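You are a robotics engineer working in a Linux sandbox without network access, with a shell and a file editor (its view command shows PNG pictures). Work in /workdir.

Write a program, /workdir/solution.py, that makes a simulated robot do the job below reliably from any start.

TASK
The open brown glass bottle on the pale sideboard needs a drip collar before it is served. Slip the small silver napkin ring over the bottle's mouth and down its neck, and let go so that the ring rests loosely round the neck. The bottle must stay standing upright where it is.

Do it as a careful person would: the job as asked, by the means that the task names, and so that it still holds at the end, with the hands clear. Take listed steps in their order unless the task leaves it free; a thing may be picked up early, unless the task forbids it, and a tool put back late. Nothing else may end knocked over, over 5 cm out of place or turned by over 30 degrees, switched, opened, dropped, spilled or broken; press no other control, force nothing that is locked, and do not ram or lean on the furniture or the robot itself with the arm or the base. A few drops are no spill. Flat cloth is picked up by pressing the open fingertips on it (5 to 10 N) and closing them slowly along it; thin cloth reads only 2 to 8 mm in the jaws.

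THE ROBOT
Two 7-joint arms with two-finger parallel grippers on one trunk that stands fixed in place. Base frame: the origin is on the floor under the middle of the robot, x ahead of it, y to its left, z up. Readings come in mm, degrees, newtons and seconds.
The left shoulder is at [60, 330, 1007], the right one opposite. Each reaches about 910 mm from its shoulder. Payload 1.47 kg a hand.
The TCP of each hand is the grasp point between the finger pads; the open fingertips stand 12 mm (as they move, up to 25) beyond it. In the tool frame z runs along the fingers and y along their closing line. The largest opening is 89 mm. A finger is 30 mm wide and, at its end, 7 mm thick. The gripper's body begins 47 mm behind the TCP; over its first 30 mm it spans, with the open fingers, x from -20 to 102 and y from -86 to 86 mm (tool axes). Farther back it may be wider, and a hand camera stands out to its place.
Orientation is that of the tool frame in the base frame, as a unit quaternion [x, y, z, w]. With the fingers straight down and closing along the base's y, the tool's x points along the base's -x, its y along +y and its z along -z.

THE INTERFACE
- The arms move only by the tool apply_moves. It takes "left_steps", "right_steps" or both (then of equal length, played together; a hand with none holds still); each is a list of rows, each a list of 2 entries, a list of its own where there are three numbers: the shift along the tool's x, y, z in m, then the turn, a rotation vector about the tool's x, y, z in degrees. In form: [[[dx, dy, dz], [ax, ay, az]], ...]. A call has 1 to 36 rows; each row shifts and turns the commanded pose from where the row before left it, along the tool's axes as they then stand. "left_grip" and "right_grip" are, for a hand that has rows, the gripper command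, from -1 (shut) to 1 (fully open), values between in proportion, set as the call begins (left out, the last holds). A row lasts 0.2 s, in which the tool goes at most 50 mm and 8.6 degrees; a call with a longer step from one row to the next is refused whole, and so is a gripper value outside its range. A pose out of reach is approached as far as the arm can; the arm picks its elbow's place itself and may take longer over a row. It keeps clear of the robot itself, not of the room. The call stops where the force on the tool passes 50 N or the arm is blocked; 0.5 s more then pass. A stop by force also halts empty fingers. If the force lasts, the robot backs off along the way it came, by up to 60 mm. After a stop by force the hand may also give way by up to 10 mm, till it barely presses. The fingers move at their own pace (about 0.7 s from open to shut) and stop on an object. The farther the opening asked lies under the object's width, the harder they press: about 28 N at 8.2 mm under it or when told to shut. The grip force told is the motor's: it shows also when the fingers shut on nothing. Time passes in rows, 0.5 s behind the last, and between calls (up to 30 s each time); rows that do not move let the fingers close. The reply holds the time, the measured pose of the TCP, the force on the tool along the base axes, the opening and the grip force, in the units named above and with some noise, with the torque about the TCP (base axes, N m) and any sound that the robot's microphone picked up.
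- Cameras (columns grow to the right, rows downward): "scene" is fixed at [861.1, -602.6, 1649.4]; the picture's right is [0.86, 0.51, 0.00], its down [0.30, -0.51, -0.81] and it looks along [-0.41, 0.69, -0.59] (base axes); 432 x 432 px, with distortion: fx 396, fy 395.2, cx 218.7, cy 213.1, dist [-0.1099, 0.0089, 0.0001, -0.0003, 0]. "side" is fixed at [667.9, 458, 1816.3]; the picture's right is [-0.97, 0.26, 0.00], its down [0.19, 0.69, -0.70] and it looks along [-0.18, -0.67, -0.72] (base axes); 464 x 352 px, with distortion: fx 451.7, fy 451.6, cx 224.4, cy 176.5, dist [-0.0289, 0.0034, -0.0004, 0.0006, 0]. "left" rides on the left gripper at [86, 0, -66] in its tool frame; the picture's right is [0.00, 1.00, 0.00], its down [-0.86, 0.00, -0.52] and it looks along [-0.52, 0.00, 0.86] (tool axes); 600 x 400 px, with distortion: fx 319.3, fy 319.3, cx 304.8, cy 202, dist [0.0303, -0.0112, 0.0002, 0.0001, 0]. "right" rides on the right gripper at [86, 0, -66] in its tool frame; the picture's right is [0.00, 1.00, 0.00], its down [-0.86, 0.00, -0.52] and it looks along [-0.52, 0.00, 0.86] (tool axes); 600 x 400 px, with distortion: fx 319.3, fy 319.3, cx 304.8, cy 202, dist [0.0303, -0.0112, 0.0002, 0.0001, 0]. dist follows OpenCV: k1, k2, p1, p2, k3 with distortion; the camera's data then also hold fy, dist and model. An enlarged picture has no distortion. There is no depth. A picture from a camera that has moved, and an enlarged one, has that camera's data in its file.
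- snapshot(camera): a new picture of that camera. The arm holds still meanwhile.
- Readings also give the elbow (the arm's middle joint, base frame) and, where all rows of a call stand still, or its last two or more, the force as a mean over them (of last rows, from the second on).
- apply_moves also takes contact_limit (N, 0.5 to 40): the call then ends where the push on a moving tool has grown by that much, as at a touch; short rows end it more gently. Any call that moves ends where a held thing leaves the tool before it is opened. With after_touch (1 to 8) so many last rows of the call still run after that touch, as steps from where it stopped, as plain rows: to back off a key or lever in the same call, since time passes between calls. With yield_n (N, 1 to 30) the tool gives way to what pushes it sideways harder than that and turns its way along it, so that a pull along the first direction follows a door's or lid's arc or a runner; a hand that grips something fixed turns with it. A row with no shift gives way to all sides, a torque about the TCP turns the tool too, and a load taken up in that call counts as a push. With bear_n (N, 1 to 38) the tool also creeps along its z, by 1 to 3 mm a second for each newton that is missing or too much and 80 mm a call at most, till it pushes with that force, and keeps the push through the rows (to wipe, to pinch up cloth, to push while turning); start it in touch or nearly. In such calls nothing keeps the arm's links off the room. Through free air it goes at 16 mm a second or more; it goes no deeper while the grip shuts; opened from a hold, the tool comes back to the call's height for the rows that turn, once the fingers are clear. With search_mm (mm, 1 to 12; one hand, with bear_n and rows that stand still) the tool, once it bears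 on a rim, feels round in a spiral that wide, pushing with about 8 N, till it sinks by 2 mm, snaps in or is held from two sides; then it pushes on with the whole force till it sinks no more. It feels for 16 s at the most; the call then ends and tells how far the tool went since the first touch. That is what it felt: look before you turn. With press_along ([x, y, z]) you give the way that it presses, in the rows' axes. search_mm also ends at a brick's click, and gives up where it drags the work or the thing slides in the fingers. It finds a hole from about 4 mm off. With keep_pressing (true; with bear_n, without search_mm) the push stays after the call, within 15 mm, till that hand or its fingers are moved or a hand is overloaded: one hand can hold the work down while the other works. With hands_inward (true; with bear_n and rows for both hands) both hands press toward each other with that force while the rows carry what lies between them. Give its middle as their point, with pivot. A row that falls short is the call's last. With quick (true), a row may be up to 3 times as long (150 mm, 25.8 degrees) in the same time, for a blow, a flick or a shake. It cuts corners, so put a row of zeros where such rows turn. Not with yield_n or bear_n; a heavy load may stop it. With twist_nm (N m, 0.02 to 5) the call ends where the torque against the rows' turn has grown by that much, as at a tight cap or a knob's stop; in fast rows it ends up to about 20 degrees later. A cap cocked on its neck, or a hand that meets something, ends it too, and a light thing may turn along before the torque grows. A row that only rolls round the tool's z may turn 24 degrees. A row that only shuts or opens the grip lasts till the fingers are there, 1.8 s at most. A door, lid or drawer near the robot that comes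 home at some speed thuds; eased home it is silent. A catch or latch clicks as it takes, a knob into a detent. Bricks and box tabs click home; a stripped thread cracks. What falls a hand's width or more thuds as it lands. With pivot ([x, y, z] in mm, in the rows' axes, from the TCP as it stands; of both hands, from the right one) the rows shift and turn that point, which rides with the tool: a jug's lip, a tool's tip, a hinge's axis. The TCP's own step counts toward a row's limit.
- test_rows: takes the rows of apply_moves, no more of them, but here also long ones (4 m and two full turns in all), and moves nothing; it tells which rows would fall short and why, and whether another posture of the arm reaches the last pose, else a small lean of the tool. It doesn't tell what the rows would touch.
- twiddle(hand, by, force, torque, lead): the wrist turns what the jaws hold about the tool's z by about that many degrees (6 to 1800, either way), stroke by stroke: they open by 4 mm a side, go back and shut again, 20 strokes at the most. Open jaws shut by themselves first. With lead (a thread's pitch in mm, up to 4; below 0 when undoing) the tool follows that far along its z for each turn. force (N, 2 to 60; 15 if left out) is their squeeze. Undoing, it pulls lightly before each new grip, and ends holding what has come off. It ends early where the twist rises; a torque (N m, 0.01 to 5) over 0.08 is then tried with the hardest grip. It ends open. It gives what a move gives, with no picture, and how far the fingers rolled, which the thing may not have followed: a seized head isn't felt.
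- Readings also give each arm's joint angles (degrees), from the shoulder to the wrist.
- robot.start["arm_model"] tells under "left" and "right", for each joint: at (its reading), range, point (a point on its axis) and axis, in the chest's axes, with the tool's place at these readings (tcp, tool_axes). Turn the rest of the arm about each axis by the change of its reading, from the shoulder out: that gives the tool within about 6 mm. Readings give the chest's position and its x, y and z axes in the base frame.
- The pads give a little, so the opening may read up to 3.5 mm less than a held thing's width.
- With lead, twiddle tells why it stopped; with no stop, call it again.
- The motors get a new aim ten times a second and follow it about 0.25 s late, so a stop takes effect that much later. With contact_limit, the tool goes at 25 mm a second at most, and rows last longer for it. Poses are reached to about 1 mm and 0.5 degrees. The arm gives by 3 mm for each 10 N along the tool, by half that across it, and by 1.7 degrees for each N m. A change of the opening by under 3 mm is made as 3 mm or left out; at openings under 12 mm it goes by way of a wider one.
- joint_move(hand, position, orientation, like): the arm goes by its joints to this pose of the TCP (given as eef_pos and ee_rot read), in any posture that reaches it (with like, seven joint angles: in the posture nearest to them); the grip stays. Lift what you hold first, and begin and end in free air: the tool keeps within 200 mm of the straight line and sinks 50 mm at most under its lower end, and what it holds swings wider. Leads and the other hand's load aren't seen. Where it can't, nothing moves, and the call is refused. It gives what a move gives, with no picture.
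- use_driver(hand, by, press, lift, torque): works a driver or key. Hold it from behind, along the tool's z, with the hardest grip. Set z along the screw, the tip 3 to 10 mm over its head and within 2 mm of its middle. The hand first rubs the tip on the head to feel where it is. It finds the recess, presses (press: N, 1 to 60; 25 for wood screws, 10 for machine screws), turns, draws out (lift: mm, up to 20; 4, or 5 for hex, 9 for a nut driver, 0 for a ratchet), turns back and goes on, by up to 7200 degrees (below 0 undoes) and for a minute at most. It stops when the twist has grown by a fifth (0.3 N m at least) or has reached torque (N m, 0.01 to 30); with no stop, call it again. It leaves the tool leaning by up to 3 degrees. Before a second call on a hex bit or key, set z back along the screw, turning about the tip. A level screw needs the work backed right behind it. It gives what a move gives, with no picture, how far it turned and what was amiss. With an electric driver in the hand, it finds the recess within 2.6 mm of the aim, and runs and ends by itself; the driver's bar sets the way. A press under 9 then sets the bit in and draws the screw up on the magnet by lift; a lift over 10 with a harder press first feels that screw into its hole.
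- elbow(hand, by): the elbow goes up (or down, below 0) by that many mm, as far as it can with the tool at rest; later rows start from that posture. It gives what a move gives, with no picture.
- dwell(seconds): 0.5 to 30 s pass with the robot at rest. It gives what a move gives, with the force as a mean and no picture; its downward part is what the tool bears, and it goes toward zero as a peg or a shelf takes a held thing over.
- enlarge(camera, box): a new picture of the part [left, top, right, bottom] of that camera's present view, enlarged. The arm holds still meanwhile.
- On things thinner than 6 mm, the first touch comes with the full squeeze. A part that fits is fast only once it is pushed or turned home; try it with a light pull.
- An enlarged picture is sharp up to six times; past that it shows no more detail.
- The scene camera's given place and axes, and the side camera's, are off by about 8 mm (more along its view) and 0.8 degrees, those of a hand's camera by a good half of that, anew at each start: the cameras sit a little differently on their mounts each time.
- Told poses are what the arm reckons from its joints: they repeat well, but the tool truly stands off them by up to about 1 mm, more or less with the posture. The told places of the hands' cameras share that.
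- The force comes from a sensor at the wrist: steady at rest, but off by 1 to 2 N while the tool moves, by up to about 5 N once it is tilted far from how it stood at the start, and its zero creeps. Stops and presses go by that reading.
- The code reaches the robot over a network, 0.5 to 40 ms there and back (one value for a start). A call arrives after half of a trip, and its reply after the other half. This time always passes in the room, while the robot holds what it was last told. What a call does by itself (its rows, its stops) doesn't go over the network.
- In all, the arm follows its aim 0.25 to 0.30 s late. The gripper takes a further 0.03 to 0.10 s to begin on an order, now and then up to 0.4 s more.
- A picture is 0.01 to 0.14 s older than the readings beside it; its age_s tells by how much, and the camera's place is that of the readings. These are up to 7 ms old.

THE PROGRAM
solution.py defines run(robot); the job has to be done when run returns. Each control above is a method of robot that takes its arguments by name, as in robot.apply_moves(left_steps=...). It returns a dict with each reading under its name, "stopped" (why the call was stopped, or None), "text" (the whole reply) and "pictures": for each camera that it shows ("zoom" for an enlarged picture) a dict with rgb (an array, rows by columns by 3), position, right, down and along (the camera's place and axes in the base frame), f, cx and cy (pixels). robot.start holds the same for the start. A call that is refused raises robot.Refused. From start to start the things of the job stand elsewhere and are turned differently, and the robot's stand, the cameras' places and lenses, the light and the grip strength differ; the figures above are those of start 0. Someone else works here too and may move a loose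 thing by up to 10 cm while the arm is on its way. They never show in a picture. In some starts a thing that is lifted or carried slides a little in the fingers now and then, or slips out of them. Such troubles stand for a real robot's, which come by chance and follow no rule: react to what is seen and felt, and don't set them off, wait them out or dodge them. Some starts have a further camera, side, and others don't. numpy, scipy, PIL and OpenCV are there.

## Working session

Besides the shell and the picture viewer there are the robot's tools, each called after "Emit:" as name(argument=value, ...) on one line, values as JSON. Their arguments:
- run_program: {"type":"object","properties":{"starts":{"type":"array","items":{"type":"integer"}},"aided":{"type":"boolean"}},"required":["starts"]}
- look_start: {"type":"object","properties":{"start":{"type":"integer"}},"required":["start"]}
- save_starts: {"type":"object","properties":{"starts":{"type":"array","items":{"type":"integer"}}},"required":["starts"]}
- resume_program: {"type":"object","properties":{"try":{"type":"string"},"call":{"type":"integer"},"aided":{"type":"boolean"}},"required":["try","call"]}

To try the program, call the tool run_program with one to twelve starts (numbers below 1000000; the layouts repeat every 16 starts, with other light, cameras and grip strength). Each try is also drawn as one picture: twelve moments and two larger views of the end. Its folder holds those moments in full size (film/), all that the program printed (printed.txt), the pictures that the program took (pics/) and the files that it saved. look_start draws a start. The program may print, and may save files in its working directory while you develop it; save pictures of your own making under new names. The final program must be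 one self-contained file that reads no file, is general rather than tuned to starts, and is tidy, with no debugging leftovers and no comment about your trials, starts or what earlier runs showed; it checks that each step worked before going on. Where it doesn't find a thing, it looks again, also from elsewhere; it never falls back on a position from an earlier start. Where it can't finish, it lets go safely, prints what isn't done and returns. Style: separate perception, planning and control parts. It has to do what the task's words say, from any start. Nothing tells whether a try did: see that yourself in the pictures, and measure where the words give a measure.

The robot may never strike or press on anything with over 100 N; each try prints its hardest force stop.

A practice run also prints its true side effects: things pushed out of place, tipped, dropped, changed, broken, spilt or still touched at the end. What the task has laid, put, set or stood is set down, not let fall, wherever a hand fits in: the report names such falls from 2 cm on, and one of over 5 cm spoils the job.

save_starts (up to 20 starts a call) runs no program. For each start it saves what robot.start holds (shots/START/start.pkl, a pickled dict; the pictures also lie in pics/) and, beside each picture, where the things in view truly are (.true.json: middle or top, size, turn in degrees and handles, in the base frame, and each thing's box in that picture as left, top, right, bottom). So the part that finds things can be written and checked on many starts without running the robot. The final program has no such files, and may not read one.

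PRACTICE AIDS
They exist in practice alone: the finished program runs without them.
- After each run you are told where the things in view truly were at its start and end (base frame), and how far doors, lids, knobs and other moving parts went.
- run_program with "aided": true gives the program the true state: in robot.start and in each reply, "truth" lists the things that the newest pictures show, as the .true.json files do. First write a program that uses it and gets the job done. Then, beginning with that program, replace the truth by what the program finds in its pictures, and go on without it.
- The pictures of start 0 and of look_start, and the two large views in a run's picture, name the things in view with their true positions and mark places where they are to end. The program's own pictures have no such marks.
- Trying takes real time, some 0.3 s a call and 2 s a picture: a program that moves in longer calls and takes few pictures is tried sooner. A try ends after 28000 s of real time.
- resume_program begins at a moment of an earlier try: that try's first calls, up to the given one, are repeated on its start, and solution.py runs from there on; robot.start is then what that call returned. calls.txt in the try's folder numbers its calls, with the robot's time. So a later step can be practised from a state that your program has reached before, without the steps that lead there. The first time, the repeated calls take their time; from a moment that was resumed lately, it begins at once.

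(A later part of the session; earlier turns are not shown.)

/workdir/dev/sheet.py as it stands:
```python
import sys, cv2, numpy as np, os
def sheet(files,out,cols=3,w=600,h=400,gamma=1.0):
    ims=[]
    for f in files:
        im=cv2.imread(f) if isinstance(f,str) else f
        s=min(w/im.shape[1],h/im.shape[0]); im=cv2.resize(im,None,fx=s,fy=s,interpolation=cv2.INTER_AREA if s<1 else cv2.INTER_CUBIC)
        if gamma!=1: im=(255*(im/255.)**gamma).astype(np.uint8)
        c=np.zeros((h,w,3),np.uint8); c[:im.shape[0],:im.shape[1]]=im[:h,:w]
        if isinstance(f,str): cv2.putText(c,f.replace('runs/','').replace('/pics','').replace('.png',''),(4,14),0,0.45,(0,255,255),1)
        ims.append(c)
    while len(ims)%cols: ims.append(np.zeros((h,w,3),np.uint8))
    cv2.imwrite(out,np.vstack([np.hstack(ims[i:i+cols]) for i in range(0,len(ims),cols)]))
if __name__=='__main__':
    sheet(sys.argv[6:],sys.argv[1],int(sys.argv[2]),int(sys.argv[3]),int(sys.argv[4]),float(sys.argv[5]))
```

View /tmp/s.png

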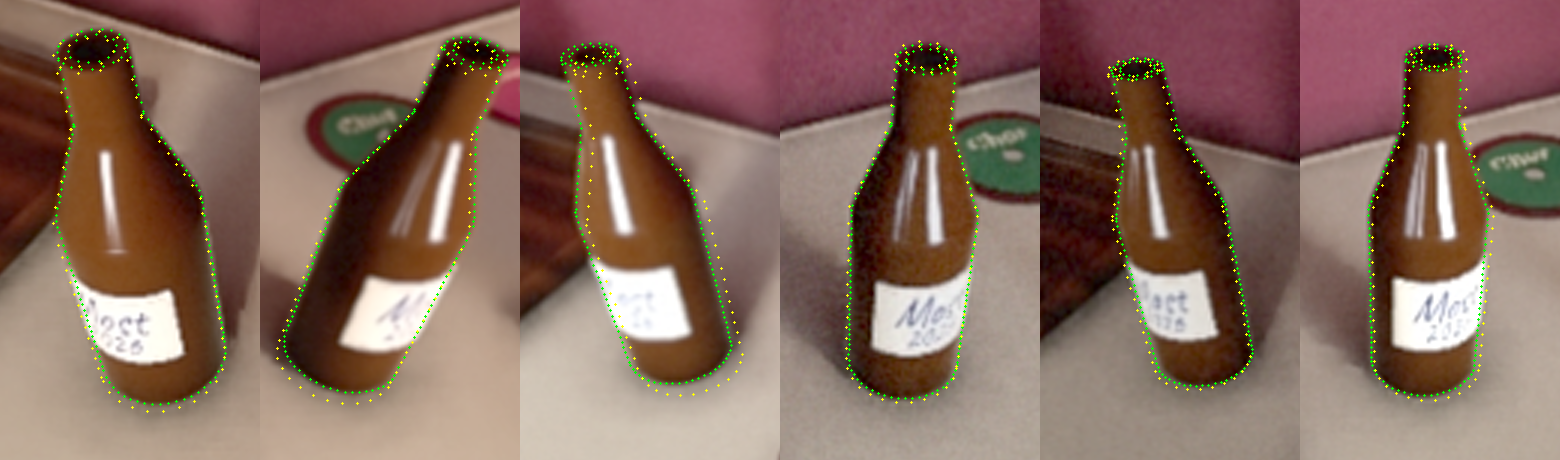

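```bash
cd /workdir; ls; ls dev dev/parts runs | head -100; cat dev/parts/a_head.py
```

```text
dev
pics
runs
shots
solution.py
start0
dev:
aided1.py
cams.pkl
core0.py
head.py
kin.py
lib.py
parts
sheet.py
t1.py
t2.py
t3.py
t4.py
t5.py

dev/parts:
a_head.py
b_percep.py
c_find.py

runs:
002_start0
003_start1
003_start10
003_start11
003_start12
003_start2
003_start3
003_start4
003_start5
003_start6
003_start7
003_start8
003_start9
004_start8
005_start7
006_start13
006_start15
006_start21
006_start22
006_start7
"""Slip the napkin ring over the open bottle's mouth and leave it resting round the neck.

The hand works pitched forward with its camera on top, so that the camera looks down through the
held ring. Things are found by fitting their outlines to the edges in the hand cameras' pictures.
Lengths are in mm, angles in degrees, and places in the base frame unless a name says otherwise.
"""
from dataclasses import dataclass, replace
from itertools import product

import cv2
import numpy as np
from scipy.spatial.transform import Rotation

UP = np.array([0.0, 0.0, 1.0])


class Unfinished(Exception):
    """The job cannot go on; the message says why."""


class Setback(Unfinished):
    """A step did not work, but looking again and starting afresh may."""


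# --------------------------------------------------------------------------------------------------
# Geometry: the things and the hand
# --------------------------------------------------------------------------------------------------

def unit(vectors):
    return vectors / np.maximum(np.linalg.norm(vectors, axis=-1, keepdims=True), 1e-9)


def level(vector):
    """The horizontal part of a vector."""
    return vector * [1.0, 1.0, 0.0]


def apart(a, b):
    """The horizontal distance between two places."""
    return np.linalg.norm(level(a - b), axis=-1)


def heading(yaw):
    return np.array([np.cos(np.radians(yaw)), np.sin(np.radians(yaw)), 0.0])


def yaw_of(vector):
    return np.degrees(np.arctan2(vector[1], vector[0]))


def turn(degrees):
    """The matrix of a rotation vector."""
    return Rotation.from_rotvec(degrees, degrees=True).as_matrix()


def grid(centre, reach, step):
    """Places on a box-shaped lattice about a centre; reach and step are given per axis."""
    ticks = [np.arange(-(r // s), r // s + 1) * s for r, s in zip(reach, step)]
    return centre + np.stack(np.meshgrid(*ticks), axis=-1).reshape(-1, 3)


@dataclass(frozen=True)
class Pose:
    """Where a round thing is, and the share of its outline that a picture bore out."""
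    centre: np.ndarray
    axis: np.ndarray
    support: float = 0.0

    @property
    def tilt(self):
        return np.degrees(np.arccos(min(abs(self.axis[2]), 1.0)))


@dataclass(frozen=True)
class Tool:
    """A pose of the TCP; the columns of frame are the tool's axes."""
    position: np.ndarray
    frame: np.ndarray

    def to_base(self, points):
        return points @ self.frame.T + self.position

    def to_tool(self, points):
        return (points - self.position) @ self.frame

    def shifted(self, by):
        return Tool(self.position + by, self.frame)

    def turn_to(self, other):
        """The rotation vector, in this tool's axes, that leads to the other's orientation."""
        return Rotation.from_matrix(self.frame.T @ other.frame).as_rotvec(degrees=True)

    def path_to(self, other, step, step_angle=8.0):
        """Evenly spaced poses on the straight way to another pose, that one included."""
        shift, rotation = other.position - self.position, self.turn_to(other)
        count = int(max(np.linalg.norm(shift) / step, np.linalg.norm(rotation) / step_angle)) + 1
        return [Tool(self.position + share * shift, self.frame @ turn(share * rotation))
                for share in np.arange(1, count + 1) / count]


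def tool_frame(yaw, pitch):
    """Fingers swung forward from straight down by pitch, closing level, the camera on top."""
    ahead, angle = heading(yaw), np.radians(pitch)
    x = ahead * np.cos(angle) + UP * np.sin(angle)
    z = ahead * np.sin(angle) - UP * np.cos(angle)
    return np.column_stack([x, np.cross(z, x), z])


class Lathe:
    """A turned shape: outer (radius, height) pairs from foot to top about its middle, and a bore."""

    def __init__(self, profile, bore, open_below):
        self.profile = np.array(profile, float)
        self.bore, self.open_below = bore, open_below
        self.radius, self.half = self.profile.max(axis=0)

    @staticmethod
    def _axes(pose):
        first = unit(np.cross(pose.axis, np.eye(3)[np.argmin(np.abs(pose.axis))]))
        return np.array([first, np.cross(pose.axis, first), pose.axis])

    def radius_at(self, height):
        return np.interp(height, self.profile[:, 1], self.profile[:, 0])

    def distance(self, pose, points):
        """Roughly how far points lie outside the solid; below zero inside it."""
        local = (points - pose.centre) @ self._axes(pose).T
        radial, height = np.hypot(local[..., 0], local[..., 1]), local[..., 2]
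        outside = np.maximum(radial - self.radius_at(height), np.abs(height) - self.half)
        return np.maximum(outside, self.bore - radial) if self.open_below else outside

    def hides(self, pose, points, eye):
        """Which points the solid hides from the eye."""
        rays = unit(eye - points)
        nearest = ((pose.centre - points) * rays).sum(axis=1, keepdims=True)
        depths = np.maximum(nearest + np.linspace(-1, 1, 40) * np.hypot(self.radius, self.half), 1)
        samples = points[:, None] + rays[:, None] * depths[..., None]
        return (self.distance(pose, samples) < -0.3).any(axis=1)

    def outline(self, pose, eye):
        """Points and tangents of the rims and silhouettes that the eye sees."""
        axes = self._axes(pose)
        view = axes @ (eye - pose.centre)
        spacing = self.radius / 8
        loop = np.vstack([[self.bore, -self.half], self.profile, [self.bore, self.half]])
        sides = np.roll(loop, -1, axis=0) - loop
        normals = unit(sides[:, ::-1] * [1, -1])
        points, tangents = [], []
        for i in range(0 if self.open_below else 1, len(loop)):
            angles = np.linspace(0, 360, int(2 * np.pi * loop[i, 0] / spacing), endpoint=False)
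            outward = np.c_[np.cos(np.radians(angles)), np.sin(np.radians(angles)), 0 * angles]
            rim = outward * loop[i, 0] + UP * loop[i, 1]
            below, above = (((outward * n[0] + UP * n[1]) * (view - rim)).sum(axis=1) > 0
                            for n in (normals[i - 1], normals[i]))
            shown = below | above if normals[i - 1] @ normals[i] < 0.5 else below ^ above
            points.append(rim[shown])
            tangents.append(np.cross(UP, outward)[shown])
        for (radius, height), side, normal in zip(loop[1:-2], sides[1:-2], normals[1:-2]):
            cosine = (radius + normal[1] / normal[0] * (height - view[2])) / (apart(view, UP) + 1e-9)
            count = int(np.linalg.norm(side) / spacing)
            for sign in (1, -1) if abs(cosine) < 0.8 else ():
                outward = heading(yaw_of(view) + sign * np.degrees(np.arccos(cosine)))
                edge = outward * side[0] + UP * side[1]
                shares = (np.arange(count)[:, None] + 0.5) / count
                points.append(outward * radius + UP * height + shares * edge)
                tangents.append(np.tile(unit(edge), (count, 1)))
        points, tangents = np.vstack(points) @ axes + pose.centre, np.vstack(tangents) @ axes
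        seen = ~self.hides(pose, points, eye)
        return points[seen], tangents[seen]


RING = Lathe([(22, -13), (22, 13)], bore=18, open_below=True)
BOTTLE = Lathe([(32, -95), (32, 11), (14, 60), (13, 95)], bore=9, open_below=False)
SEAT_HEIGHT = 63.0  # of the resting ring's middle over the bottle's middle

WIDEST_GAP = 89.0


def fingertip_reach(gap):
    """How far the fingertips stand beyond the TCP; the finger linkage swings out as it shuts."""
    return np.sqrt(55.0 ** 2 - (gap / 2 - 9) ** 2) - 30.5


def finger_boxes(gap):
    """Tip, finger and knuckle of both fingers as (low corner, high corner) in the tool frame."""
    tip, inner = fingertip_reach(gap), gap / 2
    parts = [(16, 8, 0, 18), (16, 13, 18, 42), (20, 42, 42, 85)]
    return [(np.array([-half, side * inner, tip - back]),
             np.array([half, side * (inner + thick), tip - front]))
            for side in (1, -1) for half, thick, front, back in parts]


class Fingertips:
    """The outline that a hand's open fingertips show to that hand's camera."""
    # Ends of the outer, top, tip and lower edge, from the middle of the pad's end (tool axes).
    EDGES = [((16, 7, -14), (16, 7, -4)), ((16, 2.5, -2.2), (16, 5.5, -2.2)),
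             ((10, 0, -1.2), (-11, 0, -1.2)), ((-14, 0, -4), (-14, 0, -16))]

    def __init__(self, tool, gap):
        ends = np.array([(np.array(edge) + [0, gap / 2, fingertip_reach(gap)]) * [1, side, 1]
                         for side in (1, -1) for edge in self.EDGES])
        points = np.linspace(ends[:, 0], ends[:, 1], 8).reshape(-1, 3)
        self.points = points @ tool.frame.T
        self.tangents = np.tile(unit(ends[:, 1] - ends[:, 0]), (8, 1)) @ tool.frame.T

    def outline(self, pose, _eye):
        return self.points + pose.centre, self.tangents
```

```bash
cd /workdir; cat dev/parts/b_percep.py; cat dev/parts/c_find.py; cat dev/lib.py; cat dev/t4.py
```

```text
# --------------------------------------------------------------------------------------------------
# Perception
# --------------------------------------------------------------------------------------------------

class View:
    """An undistorted picture with its camera, its edges and what is known to be in the way."""
    DIRECTIONS = 12

    def __init__(self, picture):
        self.eye = np.array(picture["position"], float)
        self.axes = np.array([picture["right"], picture["down"], picture["along"]], float)
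        self.focal = np.array([picture["f"], picture.get("fy", picture["f"])])
        self.middle = np.array([picture["cx"], picture["cy"]])
        height, width = picture["rgb"].shape[:2]
        self.size = np.array([width, height])
        matrix = np.vstack([np.c_[np.diag(self.focal), self.middle], UP])
        maps = cv2.initUndistortRectifyMap(matrix, np.array(picture.get("dist", np.zeros(5))), None,
                                           matrix, (width, height), cv2.CV_32FC1)
        rgb = cv2.remap(picture["rgb"], *maps, cv2.INTER_CUBIC, borderMode=cv2.BORDER_REPLICATE)
        self.colour = cv2.GaussianBlur(rgb.astype(np.float32), (0, 0), 1.5)
        tone = cv2.GaussianBlur(np.sqrt(rgb.astype(np.float32) + 8), (0, 0), 0.8)
        gx, gy = cv2.Sobel(tone, -1, 1, 0) / 8, cv2.Sobel(tone, -1, 0, 1) / 8
        self.tensor = np.dstack([(a * b).sum(axis=2) for a, b in ((gx, gx), (gx, gy), (gy, gy))])
        self.grain = max(float(np.sqrt(np.median(self.tensor[..., 0] + self.tensor[..., 2]))), 0.04)
        self.usable = np.zeros((height, width), np.uint8)
        self.usable[7:-7, 7:-7] = 1
        self.blockers = []
        self._edge_maps = {}

    def project(self, points):
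        local = (points - self.eye) @ self.axes.T
        return local[..., :2] / np.maximum(local[..., 2:], 1.0) * self.focal + self.middle

    def index(self, points):
        """Row and column of points; those outside the picture fall on its unusable border."""
        pixels = np.clip(np.rint(self.project(points)), 0, self.size - 1).astype(np.int32)
        return pixels[..., 1], pixels[..., 0]

    def shows(self, points):
        """Which points lie in the picture and behind neither the fingers nor a known thing."""
        shown = self.usable[self.index(points)] > 0
        for shape, pose in self.blockers:
            shown &= ~shape.hides(pose, points, self.eye)
        return shown

    def mask_fingers(self, tool, gap):
        for low, high in finger_boxes(gap):
            corners = np.array(list(product(*zip(low, high))))
            hull = cv2.convexHull(self.project(tool.to_base(corners)).astype(np.int32))
            cv2.fillConvexPoly(self.usable, hull, 0)
            cv2.polylines(self.usable, [hull], True, 0, 5)

    def normals(self, points, tangents):
        return unit(self.project(points + 0.1 * tangents) - self.project(points))[:, ::-1] * [1, -1]

    def _across(self, tensor, nx, ny):
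        """The colour gradient along (nx, ny), and how well the edge runs square to that."""
        square = np.maximum(tensor[..., 0] * nx * nx + 2 * tensor[..., 1] * nx * ny
                            + tensor[..., 2] * ny * ny, 0)
        rest = np.maximum(tensor[..., 0] + tensor[..., 2] - square, 0)
        return np.sqrt(square), square / (square + 4 * rest + 1e-9)

    def edge_maps(self, slack):
        """For each direction, how surely a sharp edge lies within slack pixels of each pixel."""
        if not self._edge_maps:
            self._edge_maps[0] = []
            for angle in np.arange(self.DIRECTIONS) * 180 / self.DIRECTIONS:
                across, aligned = self._across(self.tensor, *heading(angle)[:2].astype(np.float32))
                ridge = np.maximum(across - cv2.GaussianBlur(across, (0, 0), 3), 0) ** 2
                self._edge_maps[0].append(aligned * ridge / (ridge + (1.5 * self.grain) ** 2))
        if slack not in self._edge_maps:
            kernel = cv2.getStructuringElement(cv2.MORPH_ELLIPSE, (2 * slack + 1,) * 2)
            self._edge_maps[slack] = np.array([cv2.dilate(m, kernel) * self.usable
                                               for m in self._edge_maps[0]])
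        return self._edge_maps[slack]

    def nearest_edges(self, points, normals, width):
        """Along each normal: the offset in pixels of the likeliest edge, and how likely it is."""
        steps = np.arange(-2.5 * width - 1, 2.5 * width + 1.1, 0.5)
        probes = (self.project(points)[:, None] + steps[:, None] * normals[:, None]).astype("f4")
        tensor = cv2.remap(self.tensor, probes[..., 0], probes[..., 1], cv2.INTER_CUBIC)
        across, aligned = self._across(tensor, normals[:, :1], normals[:, 1:])
        before, here, after = across[:, :-2], across[:, 1:-1], across[:, 2:]
        merit = (aligned[:, 1:-1] * here ** 2 / (here ** 2 + (2.5 * self.grain) ** 2)
                 * ((here >= before) & (here > after)) * np.exp(-0.5 * (steps[1:-1] / width) ** 2))
        best = np.arange(len(points)), merit.argmax(axis=1)
        vertex = (before - after)[best] / np.minimum((before - 2 * here + after)[best], -1e-9)
        return steps[1:-1][best[1]] + 0.25 * np.clip(vertex, -1, 1), merit[best]

    def is_brown(self, points):
        red, green, blue = np.moveaxis(self.colour[self.index(points)] + 2, -1, 0)
        return (green < 0.75 * red) & (green > 0.25 * red) & (blue < 0.85 * green)

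    def is_pale(self, points):
        colour = self.colour[self.index(points)]
        return (colour.min(axis=-1) > 0.55 * colour.max(axis=-1)) & (colour.max(axis=-1) > 35)


def search(view, shape, centres, axis, step):
    """Score a shape at many centres, step apart, by the edges under its outline."""
    scores = np.zeros(len(centres))
    _, tiles = np.unique(np.floor(centres / 70) @ [1e4, 1e2, 1], return_inverse=True)
    for tile in range(tiles.max() + 1):
        members = np.flatnonzero(tiles == tile)
        pose = Pose(centres[members].mean(axis=0), axis)
        points, tangents = shape.outline(pose, view.eye)
        thinned = slice(None, None, len(points) // 64 + 1)
        points, tangents = points[thinned], tangents[thinned]
        angles = np.arctan2(*view.normals(points, tangents).T[::-1])
        directions = np.rint(angles / np.pi * view.DIRECTIONS).astype(int) % view.DIRECTIONS
        slack = 0.5 * step * view.focal[0] / np.linalg.norm(pose.centre - view.eye)
        rows, columns = view.index(points + (centres[members] - pose.centre)[:, None])
        edges = view.edge_maps(int(np.clip(round(slack), 1, 4)))[directions, rows, columns]
        shown = np.maximum(view.usable[rows, columns].sum(axis=1), 0.5 * len(points))
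        scores[members] = edges.sum(axis=1) / shown
    return scores


def refine(views, shape, start, spread, least_shown=0.5):
    """Fit a shape's outline to the edges; spread says how far start may be off (3 mm, 3 degrees)."""
    pose, moved, stiffness = start, np.zeros(6), np.diag(1 / np.square(spread))
    for width in (3.0, 2.0, 1.5, 1.0, 1.0, 1.0):
        slopes, offsets, merits, total = [], [], [], 0
        for view in views:
            points, tangents = shape.outline(pose, view.eye)
            total += len(points)
            shown = view.shows(points)
            if not shown.any():
                continue
            points, normals = points[shown], view.normals(points[shown], tangents[shown])
            motions = [*np.eye(3), *(np.cross(np.radians(e), points - pose.centre) for e in np.eye(3))]
            slopes.append(np.array([((view.project(points + m) - view.project(points)) * normals)
                                    .sum(axis=1) for m in motions]).T)
            offset, merit = view.nearest_edges(points, normals, width)
            offsets.append(offset)
            merits.append(merit)
        if not slopes:
            return replace(start, support=0.0)
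        slopes, offsets, merits = np.vstack(slopes), np.concatenate(offsets), np.concatenate(merits)
        weighted = slopes.T * merits
        change = np.linalg.solve(weighted @ slopes + stiffness, weighted @ offsets - stiffness @ moved)
        moved += change
        support = merits.sum() / max(len(merits), least_shown * total)
        pose = Pose(start.centre + moved[:3], turn(moved[3:]) @ start.axis, support)
    return pose


def locate(view, shape, centres, axes, step, spread, tries=4):
    """Search over centres and axes and fit the likeliest few; the best borne out comes first."""
    if not len(centres):
        return []
    scores = np.array([search(view, shape, centres, axis, step) for axis in axes])
    fits = []
    for _ in range(tries):
        which, where = np.unravel_index(scores.argmax(), scores.shape)
        if scores[which, where] > 0:
            fits.append(refine([view], shape, Pose(centres[where], axes[which]), spread))
        scores[which, np.linalg.norm(centres - centres[where], axis=1) < 3 * step] = 0
    return sorted(fits, key=lambda fit: -fit.support)


def camera_offset(view, tool, gap):
    """How far a hand camera sits off its told place (tool frame), judged by the fingertips."""
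    tips = Fingertips(tool, gap)
    centres = tool.to_base(grid(np.zeros(3), (16, 16, 16), (2, 2, 2)))
    fits = locate(view, tips, centres, [UP], 2, (8, 8, 8, 1e-3, 1e-3, 1e-3))
    return (-tool.to_tool(fits[0].centre), fits[0].support) if fits else (np.zeros(3), 0.0)


def upright(shift, height=None):
    """The spread of a fit that keeps a thing's axis as it is."""
    return shift, shift, height or shift, 1e-3, 1e-3, 1e-3


def brownness(view, centres):
    """The share of brown on the shoulder and neck of bottles with these middles."""
    spots = np.array([view.axes[0] * aside + UP * height
                      for height in (5, 25, 45, 70) for aside in (-7, 7)])
    return view.is_brown(centres[..., None, :] + spots).mean(axis=-1)


def find_bottle(views, centres):
    """The brown bottle that the views bear out best among these middles, or None."""
    sightings = []
    for view in views:
        likely = centres[view.shows(centres + 40 * UP)]
        likely = likely[brownness(view, likely) >= 0.6]
        for fit in locate(view, BOTTLE, likely, [UP], 8, upright(20), tries=6):
            if fit.support >= BORNE_OUT and brownness(view, fit.centre) >= 0.6:
                sightings.append(fit)
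    if not sightings:
        return None
    return refine(views, BOTTLE, best_agreed(sightings, 25), upright(10))


def best_agreed(sightings, within):
    """The best sighting of those that most support gathers round."""
    def agreement(one):
        return sum(other.support ** 2 for other in sightings
                   if np.linalg.norm(other.centre - one.centre) < within) + one.support
    return max(sightings, key=agreement)


def ring_fits(view, places, top, step, height_spread):
    """Fits of the ring standing or lying at these places of a top, the best first."""
    standing, lying = (level(places) + UP * (top + h) for h in (RING.half, RING.radius - 1))
    fits = locate(view, RING, standing, [UP], step, upright(5, height_spread))
    fits += locate(view, RING, lying, [heading(yaw) for yaw in range(0, 180, 15)], step,
                   (5, 5, height_spread, 1e-3, 1e-3, 10))
    return sorted(fits, key=lambda fit: -fit.support)
import sys,pickle,glob,time
sys.path.insert(0,'/workdir/dev')
from sheet import sheet
for _f in sorted(glob.glob('/workdir/dev/parts/*.py')): exec(compile(open(_f).read(),_f,'exec'))
def draw(v,P,col=(0,255,0),img=None,s=2,gamma=0.6):
    if img is None: img=cv2.resize((255*(np.clip(v.colour[:,:,::-1],0,255)/255.)**gamma).astype(np.uint8),None,fx=s,fy=s,interpolation=cv2.INTER_CUBIC)
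    for u in v.project(P): cv2.circle(img,tuple(np.round((u+.5)*s-.5).astype(int).tolist()),1,col,-1)
    return img
np.set_printoptions(precision=2,suppress=True,linewidth=170)
exec(open('/workdir/dev/lib.py').read())
BORNE_OUT=0.45
def mkview(l,off=None):
    v=View(l['pic']); t=Tool(l['p'],l['R']); o,s=camera_offset(v,t,l['gap'])
    v.eye=v.eye+t.frame@o; v.mask_fingers(t,l['gap']); return v,o,s
def tr(l):
    return l['truth']['napkin ring'],np.array(l['truth']['napkin ring']['centre']),np.array(l['truth']['uncapped cider bottle']['centre'])
if __name__=='__main__':
  for st in (7,13,15,21,22):
    L=pickle.load(open(f'runs/006_start{st}/log.pkl','rb')); V=[]
    for l in L:
        if l['tag']=='lookout' and l['cam']!='scene':
            v,o,s=mkview(l); V.append(v); _,o0,s0=mkview([x for x in L if x['tag']=='start' and x['cam']==l['cam']][0])
            print('  cal',o,round(s,2),o0,round(s0,2),'grain',round(v.grain,3))
    _,r,b=tr(l); t0=time.time()
    B=find_bottle(V,grid(np.array([700,0,1050.]),(350,600,300),(8,8,20))); print(st,'bottle',B.centre-b,round(B.support,2),round(time.time()-t0,1))
    for v in V:
        t0=time.time(); v.blockers=[(BOTTLE,B)]
        pl=grid(B.centre*[1,1,0]+UP*(B.centre[2]-80),(300,400,0),(3,3,1)); pl=pl[v.shows(pl)]
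        F=ring_fits(v,pl,B.centre[2]-95,3,2)
        print('   ',round(time.time()-t0,1),*[f'{np.round(f.centre-r)[:2]} {f.tilt:.0f} {f.support:.2f} |' for f in F[:5]])
```

```bash
cd /workdir; cat dev/head.py; cat dev/aided1.py; cat dev/kin.py
```

```text
import numpy as np, pickle
from scipy.spatial.transform import Rotation as Rot
SH={'right':np.array([60,-330,1007.]),'left':np.array([60,330,1007.])}
def tool_frame(yaw, pitch):
    c,s=np.cos(np.radians(yaw)),np.sin(np.radians(yaw)); p=np.radians(pitch)
    r=np.array([c,s,0]); up=np.array([0,0,1.])
    z=r*np.sin(p)-up*np.cos(p); x=r*np.cos(p)+up*np.sin(p)
    return np.column_stack([x,np.cross(z,x),z])
def wrist_dist(sh,p,R):
    w=p-246.8*R[:,2]
    d=w-sh; d-= R[:,2]*(d@R[:,2]); d/=np.linalg.norm(d)
    return np.linalg.norm(w-76*d-sh)
def facing(h,p,pitch=60):
    yaw=np.degrees(np.arctan2(*(p-SH[h])[1::-1]))
    return tool_frame(yaw,pitch),np.array([np.cos(np.radians(yaw)),np.sin(np.radians(yaw)),0])
LOG=[]
OUT=[]
def say(*a): OUT.append(' '.join(str(x) for x in a))
class Arm:
    def __init__(s,robot,hand):
        s.robot=robot; s.hand=hand; s.last=robot.start; s.T={}; s.note(robot.start)
    def note(s,r):
        for t in r.get('truth',[]): s.T[t['name']]=t
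    @property
    def ring(s): return np.array(s.T['napkin ring']['centre'])
    @property
    def bot(s): return np.array(s.T['uncapped cider bottle']['centre'])
    @property
    def p(s): return np.array(s.last[s.hand+'_eef_pos'])
    @property
    def R(s): return Rot.from_quat(s.last[s.hand+'_ee_rot']).as_matrix()
    def rows(s,p,R,step=40,turn=8):
        p0,R0=s.p,s.R
        rv=Rot.from_matrix(R0.T@R).as_rotvec()
        n=int(max(1,np.ceil(np.linalg.norm(p-p0)/step),np.ceil(np.degrees(np.linalg.norm(rv))/turn)))
        rows=[]
        for i in range(n):
            Ri=R0@Rot.from_rotvec(rv*i/n).as_matrix()
            rows.append([list(Ri.T@(p-p0)/n/1000),list(np.degrees(rv/n))])
        return rows+[[[0,0,0],[0,0,0]]]
    def go(s,rows,grip=None,**kw):
        kw[s.hand+'_steps']=rows
        if grip is not None: kw[s.hand+'_grip']=grip
        s.last=s.robot.apply_moves(**kw); s.note(s.last)
        extra=[l for l in s.last['text'].split('\n') if not l.startswith(('left','right','chest','clock'))]
        if extra: say('   !!',s.last['clock'],[e[:90] for e in extra])
        return s.last
    def move(s,p,R,grip=None,step=40,**kw):
        return s.go(s.rows(np.array(p,float),R,step),grip,**kw)
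    def snap(s,tag,cam=None):
        cam=cam or s.hand
        r=s.robot.snapshot(camera=cam); s.note(r)
        LOG.append(dict(tag=tag,cam=cam,hand=s.hand,pic=r['pictures'][cam],p=s.p,R=s.R,gap=s.last[s.hand+'_finger_gap'],truth=dict(s.T)))
        t=s.T['napkin ring']
        say(tag,s.last['clock'],'gap',s.last[s.hand+'_finger_gap'],s.last[s.hand+'_grip_force'],'ring',t['centre'],t['tilt'],'rel',np.round(s.R.T@(s.ring-s.p),0),'bot',s.bot,s.T['uncapped cider bottle']['tilt'])

def state(a,tag):
    t=a.T['napkin ring']
    say(tag,a.last['clock'],'gap',a.last[a.hand+'_finger_gap'],a.last[a.hand+'_grip_force'],'ring',t['centre'],t['tilt'],t['yaw'],'rel',np.round(a.R.T@(a.ring-a.p),0))
def run(robot):
    try: job(robot)
    finally:
        pickle.dump(LOG,open('log.pkl','wb')); open('out.txt','w').write('\n'.join(OUT))
import numpy as np, pickle
from scipy.spatial.transform import Rotation as Rot
SH={'right':np.array([60,-330,1007.]),'left':np.array([60,330,1007.])}
def tool_frame(yaw, pitch):
    c,s=np.cos(np.radians(yaw)),np.sin(np.radians(yaw)); p=np.radians(pitch)
    r=np.array([c,s,0]); up=np.array([0,0,1.])
    z=r*np.sin(p)-up*np.cos(p); x=r*np.cos(p)+up*np.sin(p)
    return np.column_stack([x,np.cross(z,x),z])
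def wrist_dist(sh,p,R):
    w=p-246.8*R[:,2]
    d=w-sh; d-= R[:,2]*(d@R[:,2]); d/=np.linalg.norm(d)
    return np.linalg.norm(w-76*d-sh)
def facing(h,p,pitch=60):
    yaw=np.degrees(np.arctan2(*(p-SH[h])[1::-1]))
    return tool_frame(yaw,pitch),np.array([np.cos(np.radians(yaw)),np.sin(np.radians(yaw)),0])
LOG=[]
class Arm:
    def __init__(s,robot,hand):
        s.robot=robot; s.hand=hand; s.last=robot.start; s.T={}; s.note(robot.start)
    def note(s,r):
        for t in r.get('truth',[]): s.T[t['name']]=t
    @property
    def ring(s): return np.array(s.T['napkin ring']['centre'])
    @property
    def bot(s): return np.array(s.T['uncapped cider bottle']['centre'])
    @property
    def p(s): return np.array(s.last[s.hand+'_eef_pos'])
    @property
    def R(s): return Rot.from_quat(s.last[s.hand+'_ee_rot']).as_matrix()
    def rows(s,p,R,step=40,turn=8):
        p0,R0=s.p,s.R
        rv=Rot.from_matrix(R0.T@R).as_rotvec()
        n=int(max(1,np.ceil(np.linalg.norm(p-p0)/step),np.ceil(np.degrees(np.linalg.norm(rv))/turn)))
        rows=[]
        for i in range(n):
            Ri=R0@Rot.from_rotvec(rv*i/n).as_matrix()
            rows.append([list(Ri.T@(p-p0)/n/1000),list(np.degrees(rv/n))])
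        return rows+[[[0,0,0],[0,0,0]]]
    def go(s,rows,grip=None,**kw):
        kw[s.hand+'_steps']=rows
        if grip is not None: kw[s.hand+'_grip']=grip
        s.last=s.robot.apply_moves(**kw); s.note(s.last)
        extra=[l for l in s.last['text'].split('\n') if not l.startswith(('left','right','chest','clock'))]
        if extra: print('   !!',s.last['clock'],extra)
        return s.last
    def move(s,p,R,grip=None,step=40,**kw):
        return s.go(s.rows(np.array(p,float),R,step),grip,**kw)
    def snap(s,tag,cam=None):
        cam=cam or s.hand
        r=s.robot.snapshot(camera=cam); s.note(r)
        LOG.append(dict(tag=tag,cam=cam,hand=s.hand,pic=r['pictures'][cam],p=s.p,R=s.R,gap=s.last[s.hand+'_finger_gap'],truth=dict(s.T)))
        t=s.T['napkin ring']
        print(tag,s.last['clock'],'gap',s.last[s.hand+'_finger_gap'],s.last[s.hand+'_grip_force'],'ring',t['centre'],t['tilt'],'rel',np.round(s.R.T@(s.ring-s.p),0),'bot',s.bot,s.T['uncapped cider bottle']['tilt'])
def run(robot):
    try: job(robot)
    finally: pickle.dump(LOG,open('log.pkl','wb'))
def job(robot):
    a=Arm(robot,'right')
    rng=np.random.default_rng(int(robot.start['pictures']['scene']['rgb'].sum()))
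    for c,p in robot.start['pictures'].items(): LOG.append(dict(tag='start',cam=c,pic=p,truth=dict(a.T)))
    def cost(h): return max(wrist_dist(SH[h],p,facing(h,p)[0]) for p in (np.r_[a.ring[:2],1048],np.r_[a.bot[:2],1265]))
    h=a.hand=min(SH,key=cost); print('hand',h,list(robot.start['pictures']))
    sg=1 if h=='right' else -1
    a.go([[[0,0,0],[0,0,20*sg]]]*8)
    a.move([430,-170*sg,1370],tool_frame(20*sg,60)); a.snap('survey')
    for attempt in range(3):
        R,d=facing(h,a.ring)
        a.move(np.r_[a.ring[:2],1290]-150*d,R,grip=1); a.snap('far')
        for k in range(3):
            aim=a.ring; R,d=facing(h,aim)
            a.move(np.r_[aim[:2],1130]-60*d,R); a.snap('near')
            if np.linalg.norm(a.ring-aim)>3: continue
            a.move(np.r_[aim[:2],1085]-20*d,R,step=20); a.snap('hover')
            if np.linalg.norm(a.ring-aim)>3: continue
            a.move(np.r_[aim[:2],1049]-8*d,R,step=12); a.snap('around')
            if np.linalg.norm(a.ring-aim)<3: break
        a.go([[[0,0,0],[0,0,0]]],grip=-1); a.snap('grip')
        def held(): return np.linalg.norm(a.ring-a.p)<45 and a.last[h+'_finger_gap']>15
        a.move(a.p+[0,0,50],R,step=20); a.snap('lift')
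        if not held(): a.snap('lost','scene'); continue
        a.move(np.r_[a.p[:2],1275],R,step=25); a.snap('high')
        if not held(): a.snap('lost','scene'); continue
        R,d=facing(h,a.bot)
        a.move(np.r_[a.bot[:2],1275]-95*d,R,step=25); a.snap('before')
        if not held(): a.snap('lost','scene'); continue
        for k in range(3):
            R,d=facing(h,a.bot); off=R@a.R.T@(a.ring-a.p)
            a.move(np.r_[a.bot[:2],1240]-off+np.r_[rng.normal(0,2,2),0]*(k==0),R,step=20); a.snap('over')
            if not held() or (k and np.linalg.norm((a.ring-a.bot)[:2])<2): break
        if not held(): a.snap('lost','scene'); continue
        a.move(a.p+[0,0,1212-a.ring[2]],R,step=5,contact_limit=3); a.snap('half')
        a.move(a.p+[0,0,1180-a.ring[2]],R,step=4,contact_limit=3); a.snap('down')
        a.go([[[0,0,0],[0,0,0]]],grip=1)
        a.move(a.p-90*d+[0,0,10],R,step=15); a.snap('done')
        return
import numpy as np, pickle, json
from scipy.spatial.transform import Rotation as Rot
def tool_frame(yaw, pitch):
    c,s=np.cos(np.radians(yaw)),np.sin(np.radians(yaw)); p=np.radians(pitch)
    r=np.array([c,s,0]); up=np.array([0,0,1.])
    z=r*np.sin(p)-up*np.cos(p); x=r*np.cos(p)+up*np.sin(p)
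    return np.column_stack([x,np.cross(z,x),z])
def wrist_dist(sh,p,R):
    w=p-246.8*R[:,2]
    d=w-sh; d-= R[:,2]*(d@R[:,2]); d/=np.linalg.norm(d)
    return np.linalg.norm(w-76*d-sh)
if __name__=='__main__':
    for i in range(16):
        T={t['name']:t for t in json.load(open(f'shots/{i}/pics/000_scene.true.json'))['things']}
        r=np.array(T['napkin ring']['centre']); b=np.array(T['uncapped cider bottle']['centre'])
        out=[]
        for h,sh in (('R',np.array([60,-330,1007.])),('L',np.array([60,330,1007.]))):
            for pitch in (50,60,70):
                ds=[]
                for p in (np.r_[r[:2],1047],np.r_[b[:2],1265]):
                    yaw=np.degrees(np.arctan2(*(p-sh)[1::-1]))
                    ds.append(int(wrist_dist(sh,p,tool_frame(yaw,pitch))))
                out.append(f'{h}{pitch}:{ds}')
        print(i,r[:2],b[:2],*out)
```

View /workdir/start0/pics/000_scene.png

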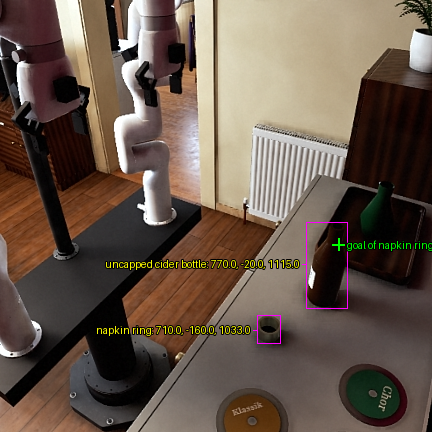

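```bash
cd /workdir; cat dev/sheet.py; cat dev/t5.py; cat runs/006_start7/solution.py | sed -n '/^def job/,$p'; cat runs/005_start7/solution.py | sed -n '/^def lay/,$p'; python3 -c "
import json
for t in json.load(open('shots/0/pics/000_scene.true.json'))['things']: print(t)
"
```

```text
import sys, cv2, numpy as np, os
def sheet(files,out,cols=3,w=600,h=400,gamma=1.0):
    ims=[]
    for f in files:
        im=cv2.imread(f) if isinstance(f,str) else f
        s=min(w/im.shape[1],h/im.shape[0]); im=cv2.resize(im,None,fx=s,fy=s,interpolation=cv2.INTER_AREA if s<1 else cv2.INTER_CUBIC)
        if gamma!=1: im=(255*(im/255.)**gamma).astype(np.uint8)
        c=np.zeros((h,w,3),np.uint8); c[:im.shape[0],:im.shape[1]]=im[:h,:w]
        if isinstance(f,str): cv2.putText(c,f.replace('runs/','').replace('/pics','').replace('.png',''),(4,14),0,0.45,(0,255,255),1)
        ims.append(c)
    while len(ims)%cols: ims.append(np.zeros((h,w,3),np.uint8))
    cv2.imwrite(out,np.vstack([np.hstack(ims[i:i+cols]) for i in range(0,len(ims),cols)]))
if __name__=='__main__':
    sheet(sys.argv[6:],sys.argv[1],int(sys.argv[2]),int(sys.argv[3]),int(sys.argv[4]),float(sys.argv[5]))
exec(open('/workdir/dev/t4.py').read().split("if __name__")[0])
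ims=[]
for st in (7,13,21):
    L=pickle.load(open(f'runs/006_start{st}/log.pkl','rb'))
    for l in L:
        if l['cam'] in('left','right'):
            v=View(l['pic']); t=Tool(l['p'],l['R']); print(l['tag'],t.to_tool(v.eye),(v.axes@t.frame)[2]*100,end=' ')
            if l['tag']!='lookout': print(); continue
            v,o,s=mkview(l); _,r,b=tr(l)
            F=locate(v,BOTTLE,grid(b,(24,24,24),(4,4,8)),[UP],4,upright(20)); f=F[0]; print(f.centre-b,round(f.support,2),brownness(v,f.centre))
            und=cv2.undistort(l['pic']['rgb'],np.vstack([np.c_[np.diag(v.focal),v.middle],UP]),np.array(l['pic']['dist'])); v.colour=und.astype('f4')
            im=draw(v,BOTTLE.outline(f,v.eye)[0],s=3); im=draw(v,BOTTLE.outline(Pose(b,UP),v.eye)[0][::2],(0,255,255),im,s=3)
            c=v.project(b)*3; x0=int(np.clip(c[0]-130,0,1540)); y0=int(np.clip(c[1]-230,0,740)); ims.append(im[y0:y0+460,x0:x0+260])
sheet(ims,'/tmp/s.png',6,260,460)
def job(robot):
    A={h:Arm(robot,h) for h in SH}; sg={'left':-1,'right':1}
    for c,p in robot.start['pictures'].items(): LOG.append(dict(tag='start',cam=c,pic=p,truth=dict(A['left'].T),**(dict(p=A[c].p,R=A[c].R,gap=robot.start[c+'_finger_gap']) if c in A else {})))
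    both(robot,A,{h:([330,-270*sg[h],1340],A[h].R) for h in A})
    r=robot.apply_moves(**{h+'_steps':[[[0,0,0],[0,0,20*sg[h]]]]*8 for h in A})
    for a in A.values(): a.last=r
    both(robot,A,{h:([420,-270*sg[h],1320],tool_frame(25*sg[h],72)) for h in A})
    for a in A.values(): a.snap('lookout')
    a.snap('lookout','scene')
def lay(a,spot,axis_deg):
    h=a.hand
    aim=a.ring; R,d=facing(h,aim)
    if a.T['napkin ring']['tilt']%180<20 or a.T['napkin ring']['tilt']>160:
        a.move(np.r_[aim[:2],1120],R,grip=1)
        a.move(np.r_[aim[:2],1047]-3*d,R,step=25)
        a.go([[[0,0,0],[0,0,0]]],grip=-1)
        a.move(a.p+[0,0,60],R)
        off=a.R.T@(a.ring-a.p)
        R=tool_frame(10,-12)
        a.move(np.r_[spot,1110],R)
        a.move(np.r_[spot,1048]-R@off,R,step=20)
        a.go([[[0,0,0],[0,0,0]]]*3,grip=1)
        a.move(a.p+[0,0,70],R)
    state(a,'laid')
    ax=a.T['napkin ring']['yaw']+90
    ax=(ax-10+90)%180-90+10
    R=tool_frame(ax,0); aim=a.ring
    a.move(np.r_[aim[:2],1110],R,grip=1); a.move(np.r_[aim[:2],1050],R,step=25)
    a.go([[[0,0,0],[0,0,0]]],grip=-1); z=a.p[2]
    a.move(a.p+[0,0,10],R); R=tool_frame(axis_deg,0); a.move(np.r_[spot,z+10],R); a.move(np.r_[spot,z+.5],R)
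    a.go([[[0,0,0],[0,0,0]]]*3,grip=1); a.move(a.p+[0,0,80],R); state(a,'turned')
def job(robot):
    a=Arm(robot,'right'); h='right'
    a.go([[[0,0,0],[0,0,20]]]*8)
    spot=np.array([560,-230.])
    for rise in (0,14):
      for rel in (0,30,60,90,-45,-80):
        R,d=facing(h,np.r_[spot,0]); yaw=np.degrees(np.arctan2(d[1],d[0]))
        lay(a,spot,yaw+rel)
        if a.ring[2]<1036: say('not lying'); continue
        a.move(np.r_[spot,1290]-150*d,R,grip=1); a.snap('lyingfar')
        a.move(np.r_[spot,1130]-60*d,R,grip=1); a.snap('lyingnear')
        ax=a.T['napkin ring']['yaw']+90; ax=(ax-yaw-rel+90)%180-90+yaw+rel; u=hv(ax)
        corner=R@np.array([-15,0,24.5])
        c=np.r_[a.ring[:2],1020+31]
        a.move(c-38*u-corner+[0,0,30],R,grip=-1); a.move(c-38*u-corner,R,step=15); a.move(c-28*u-corner,R,step=15)
        r=a.move(c+14*u-corner+[0,0,rise],R,step=5,contact_limit=5)
        state(a,f'== rise {rise} rel {rel} F {r[h+"_wrist_force"]}')
        a.move(a.p+[0,0,50],R); a.go([[[0,0,0],[0,0,0]]]*3); state(a,'   after')
{'name': 'napkin ring', 'centre': [710.0, -160.0, 1033.0], 'size': [44.0, 44.0, 26.0], 'yaw': -90.0, 'tilt': 0, 'foot_top_z': [1020.0, 1046.0], 'box': [257, 315, 280, 343]}
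{'name': 'uncapped cider bottle', 'centre': [770.0, -20.0, 1115.0], 'size': [64.0, 64.0, 190.0], 'yaw': -90.0, 'tilt': 0, 'foot_top_z': [1020.0, 1210.0], 'box': [306, 222, 347, 308]}
```

```bash
cd /workdir; cat > dev/t6.py <<'E'
exec(open('/workdir/dev/lib.py').read())
ims=[]
for st in (7,21,22):
    L=pickle.load(open(f'runs/006_start{st}/log.pkl','rb'))
    for l in L:
        if l['tag']=='lookout' and l['cam']!='scene': ims.append(l['pic']['rgb'][:,:,::-1])
cv2.imwrite('/tmp/a.png',np.vstack([np.hstack(ims[i:i+2]) for i in (0,2,4)]))
print([ (l['tag'],l['cam']) for l in L]); print({k:(v if k!='rgb' else v.shape) for k,v in L[-1]['pic'].items()})
E
python3 dev/t6.py
```

```text
[('start', 'scene'), ('start', 'right'), ('start', 'left'), ('start', 'side'), ('lookout', 'right'), ('lookout', 'left'), ('lookout', 'scene')]
{'position': array([ 761.3, -619.7, 1741. ]), 'right': array([0.92, 0.39, 0.  ]), 'down': array([ 0.27, -0.64, -0.72]), 'along': array([-0.28,  0.66, -0.69]), 'f': 390.7, 'cx': 218.7, 'cy': 213.1, 'fy': 389.9, 'dist': array([-0.11,  0.01,  0.  , -0.  ,  0.  ]), 'model': 'radial', 'age_s': 0.047, 'rgb': (432, 432, 3)}
```

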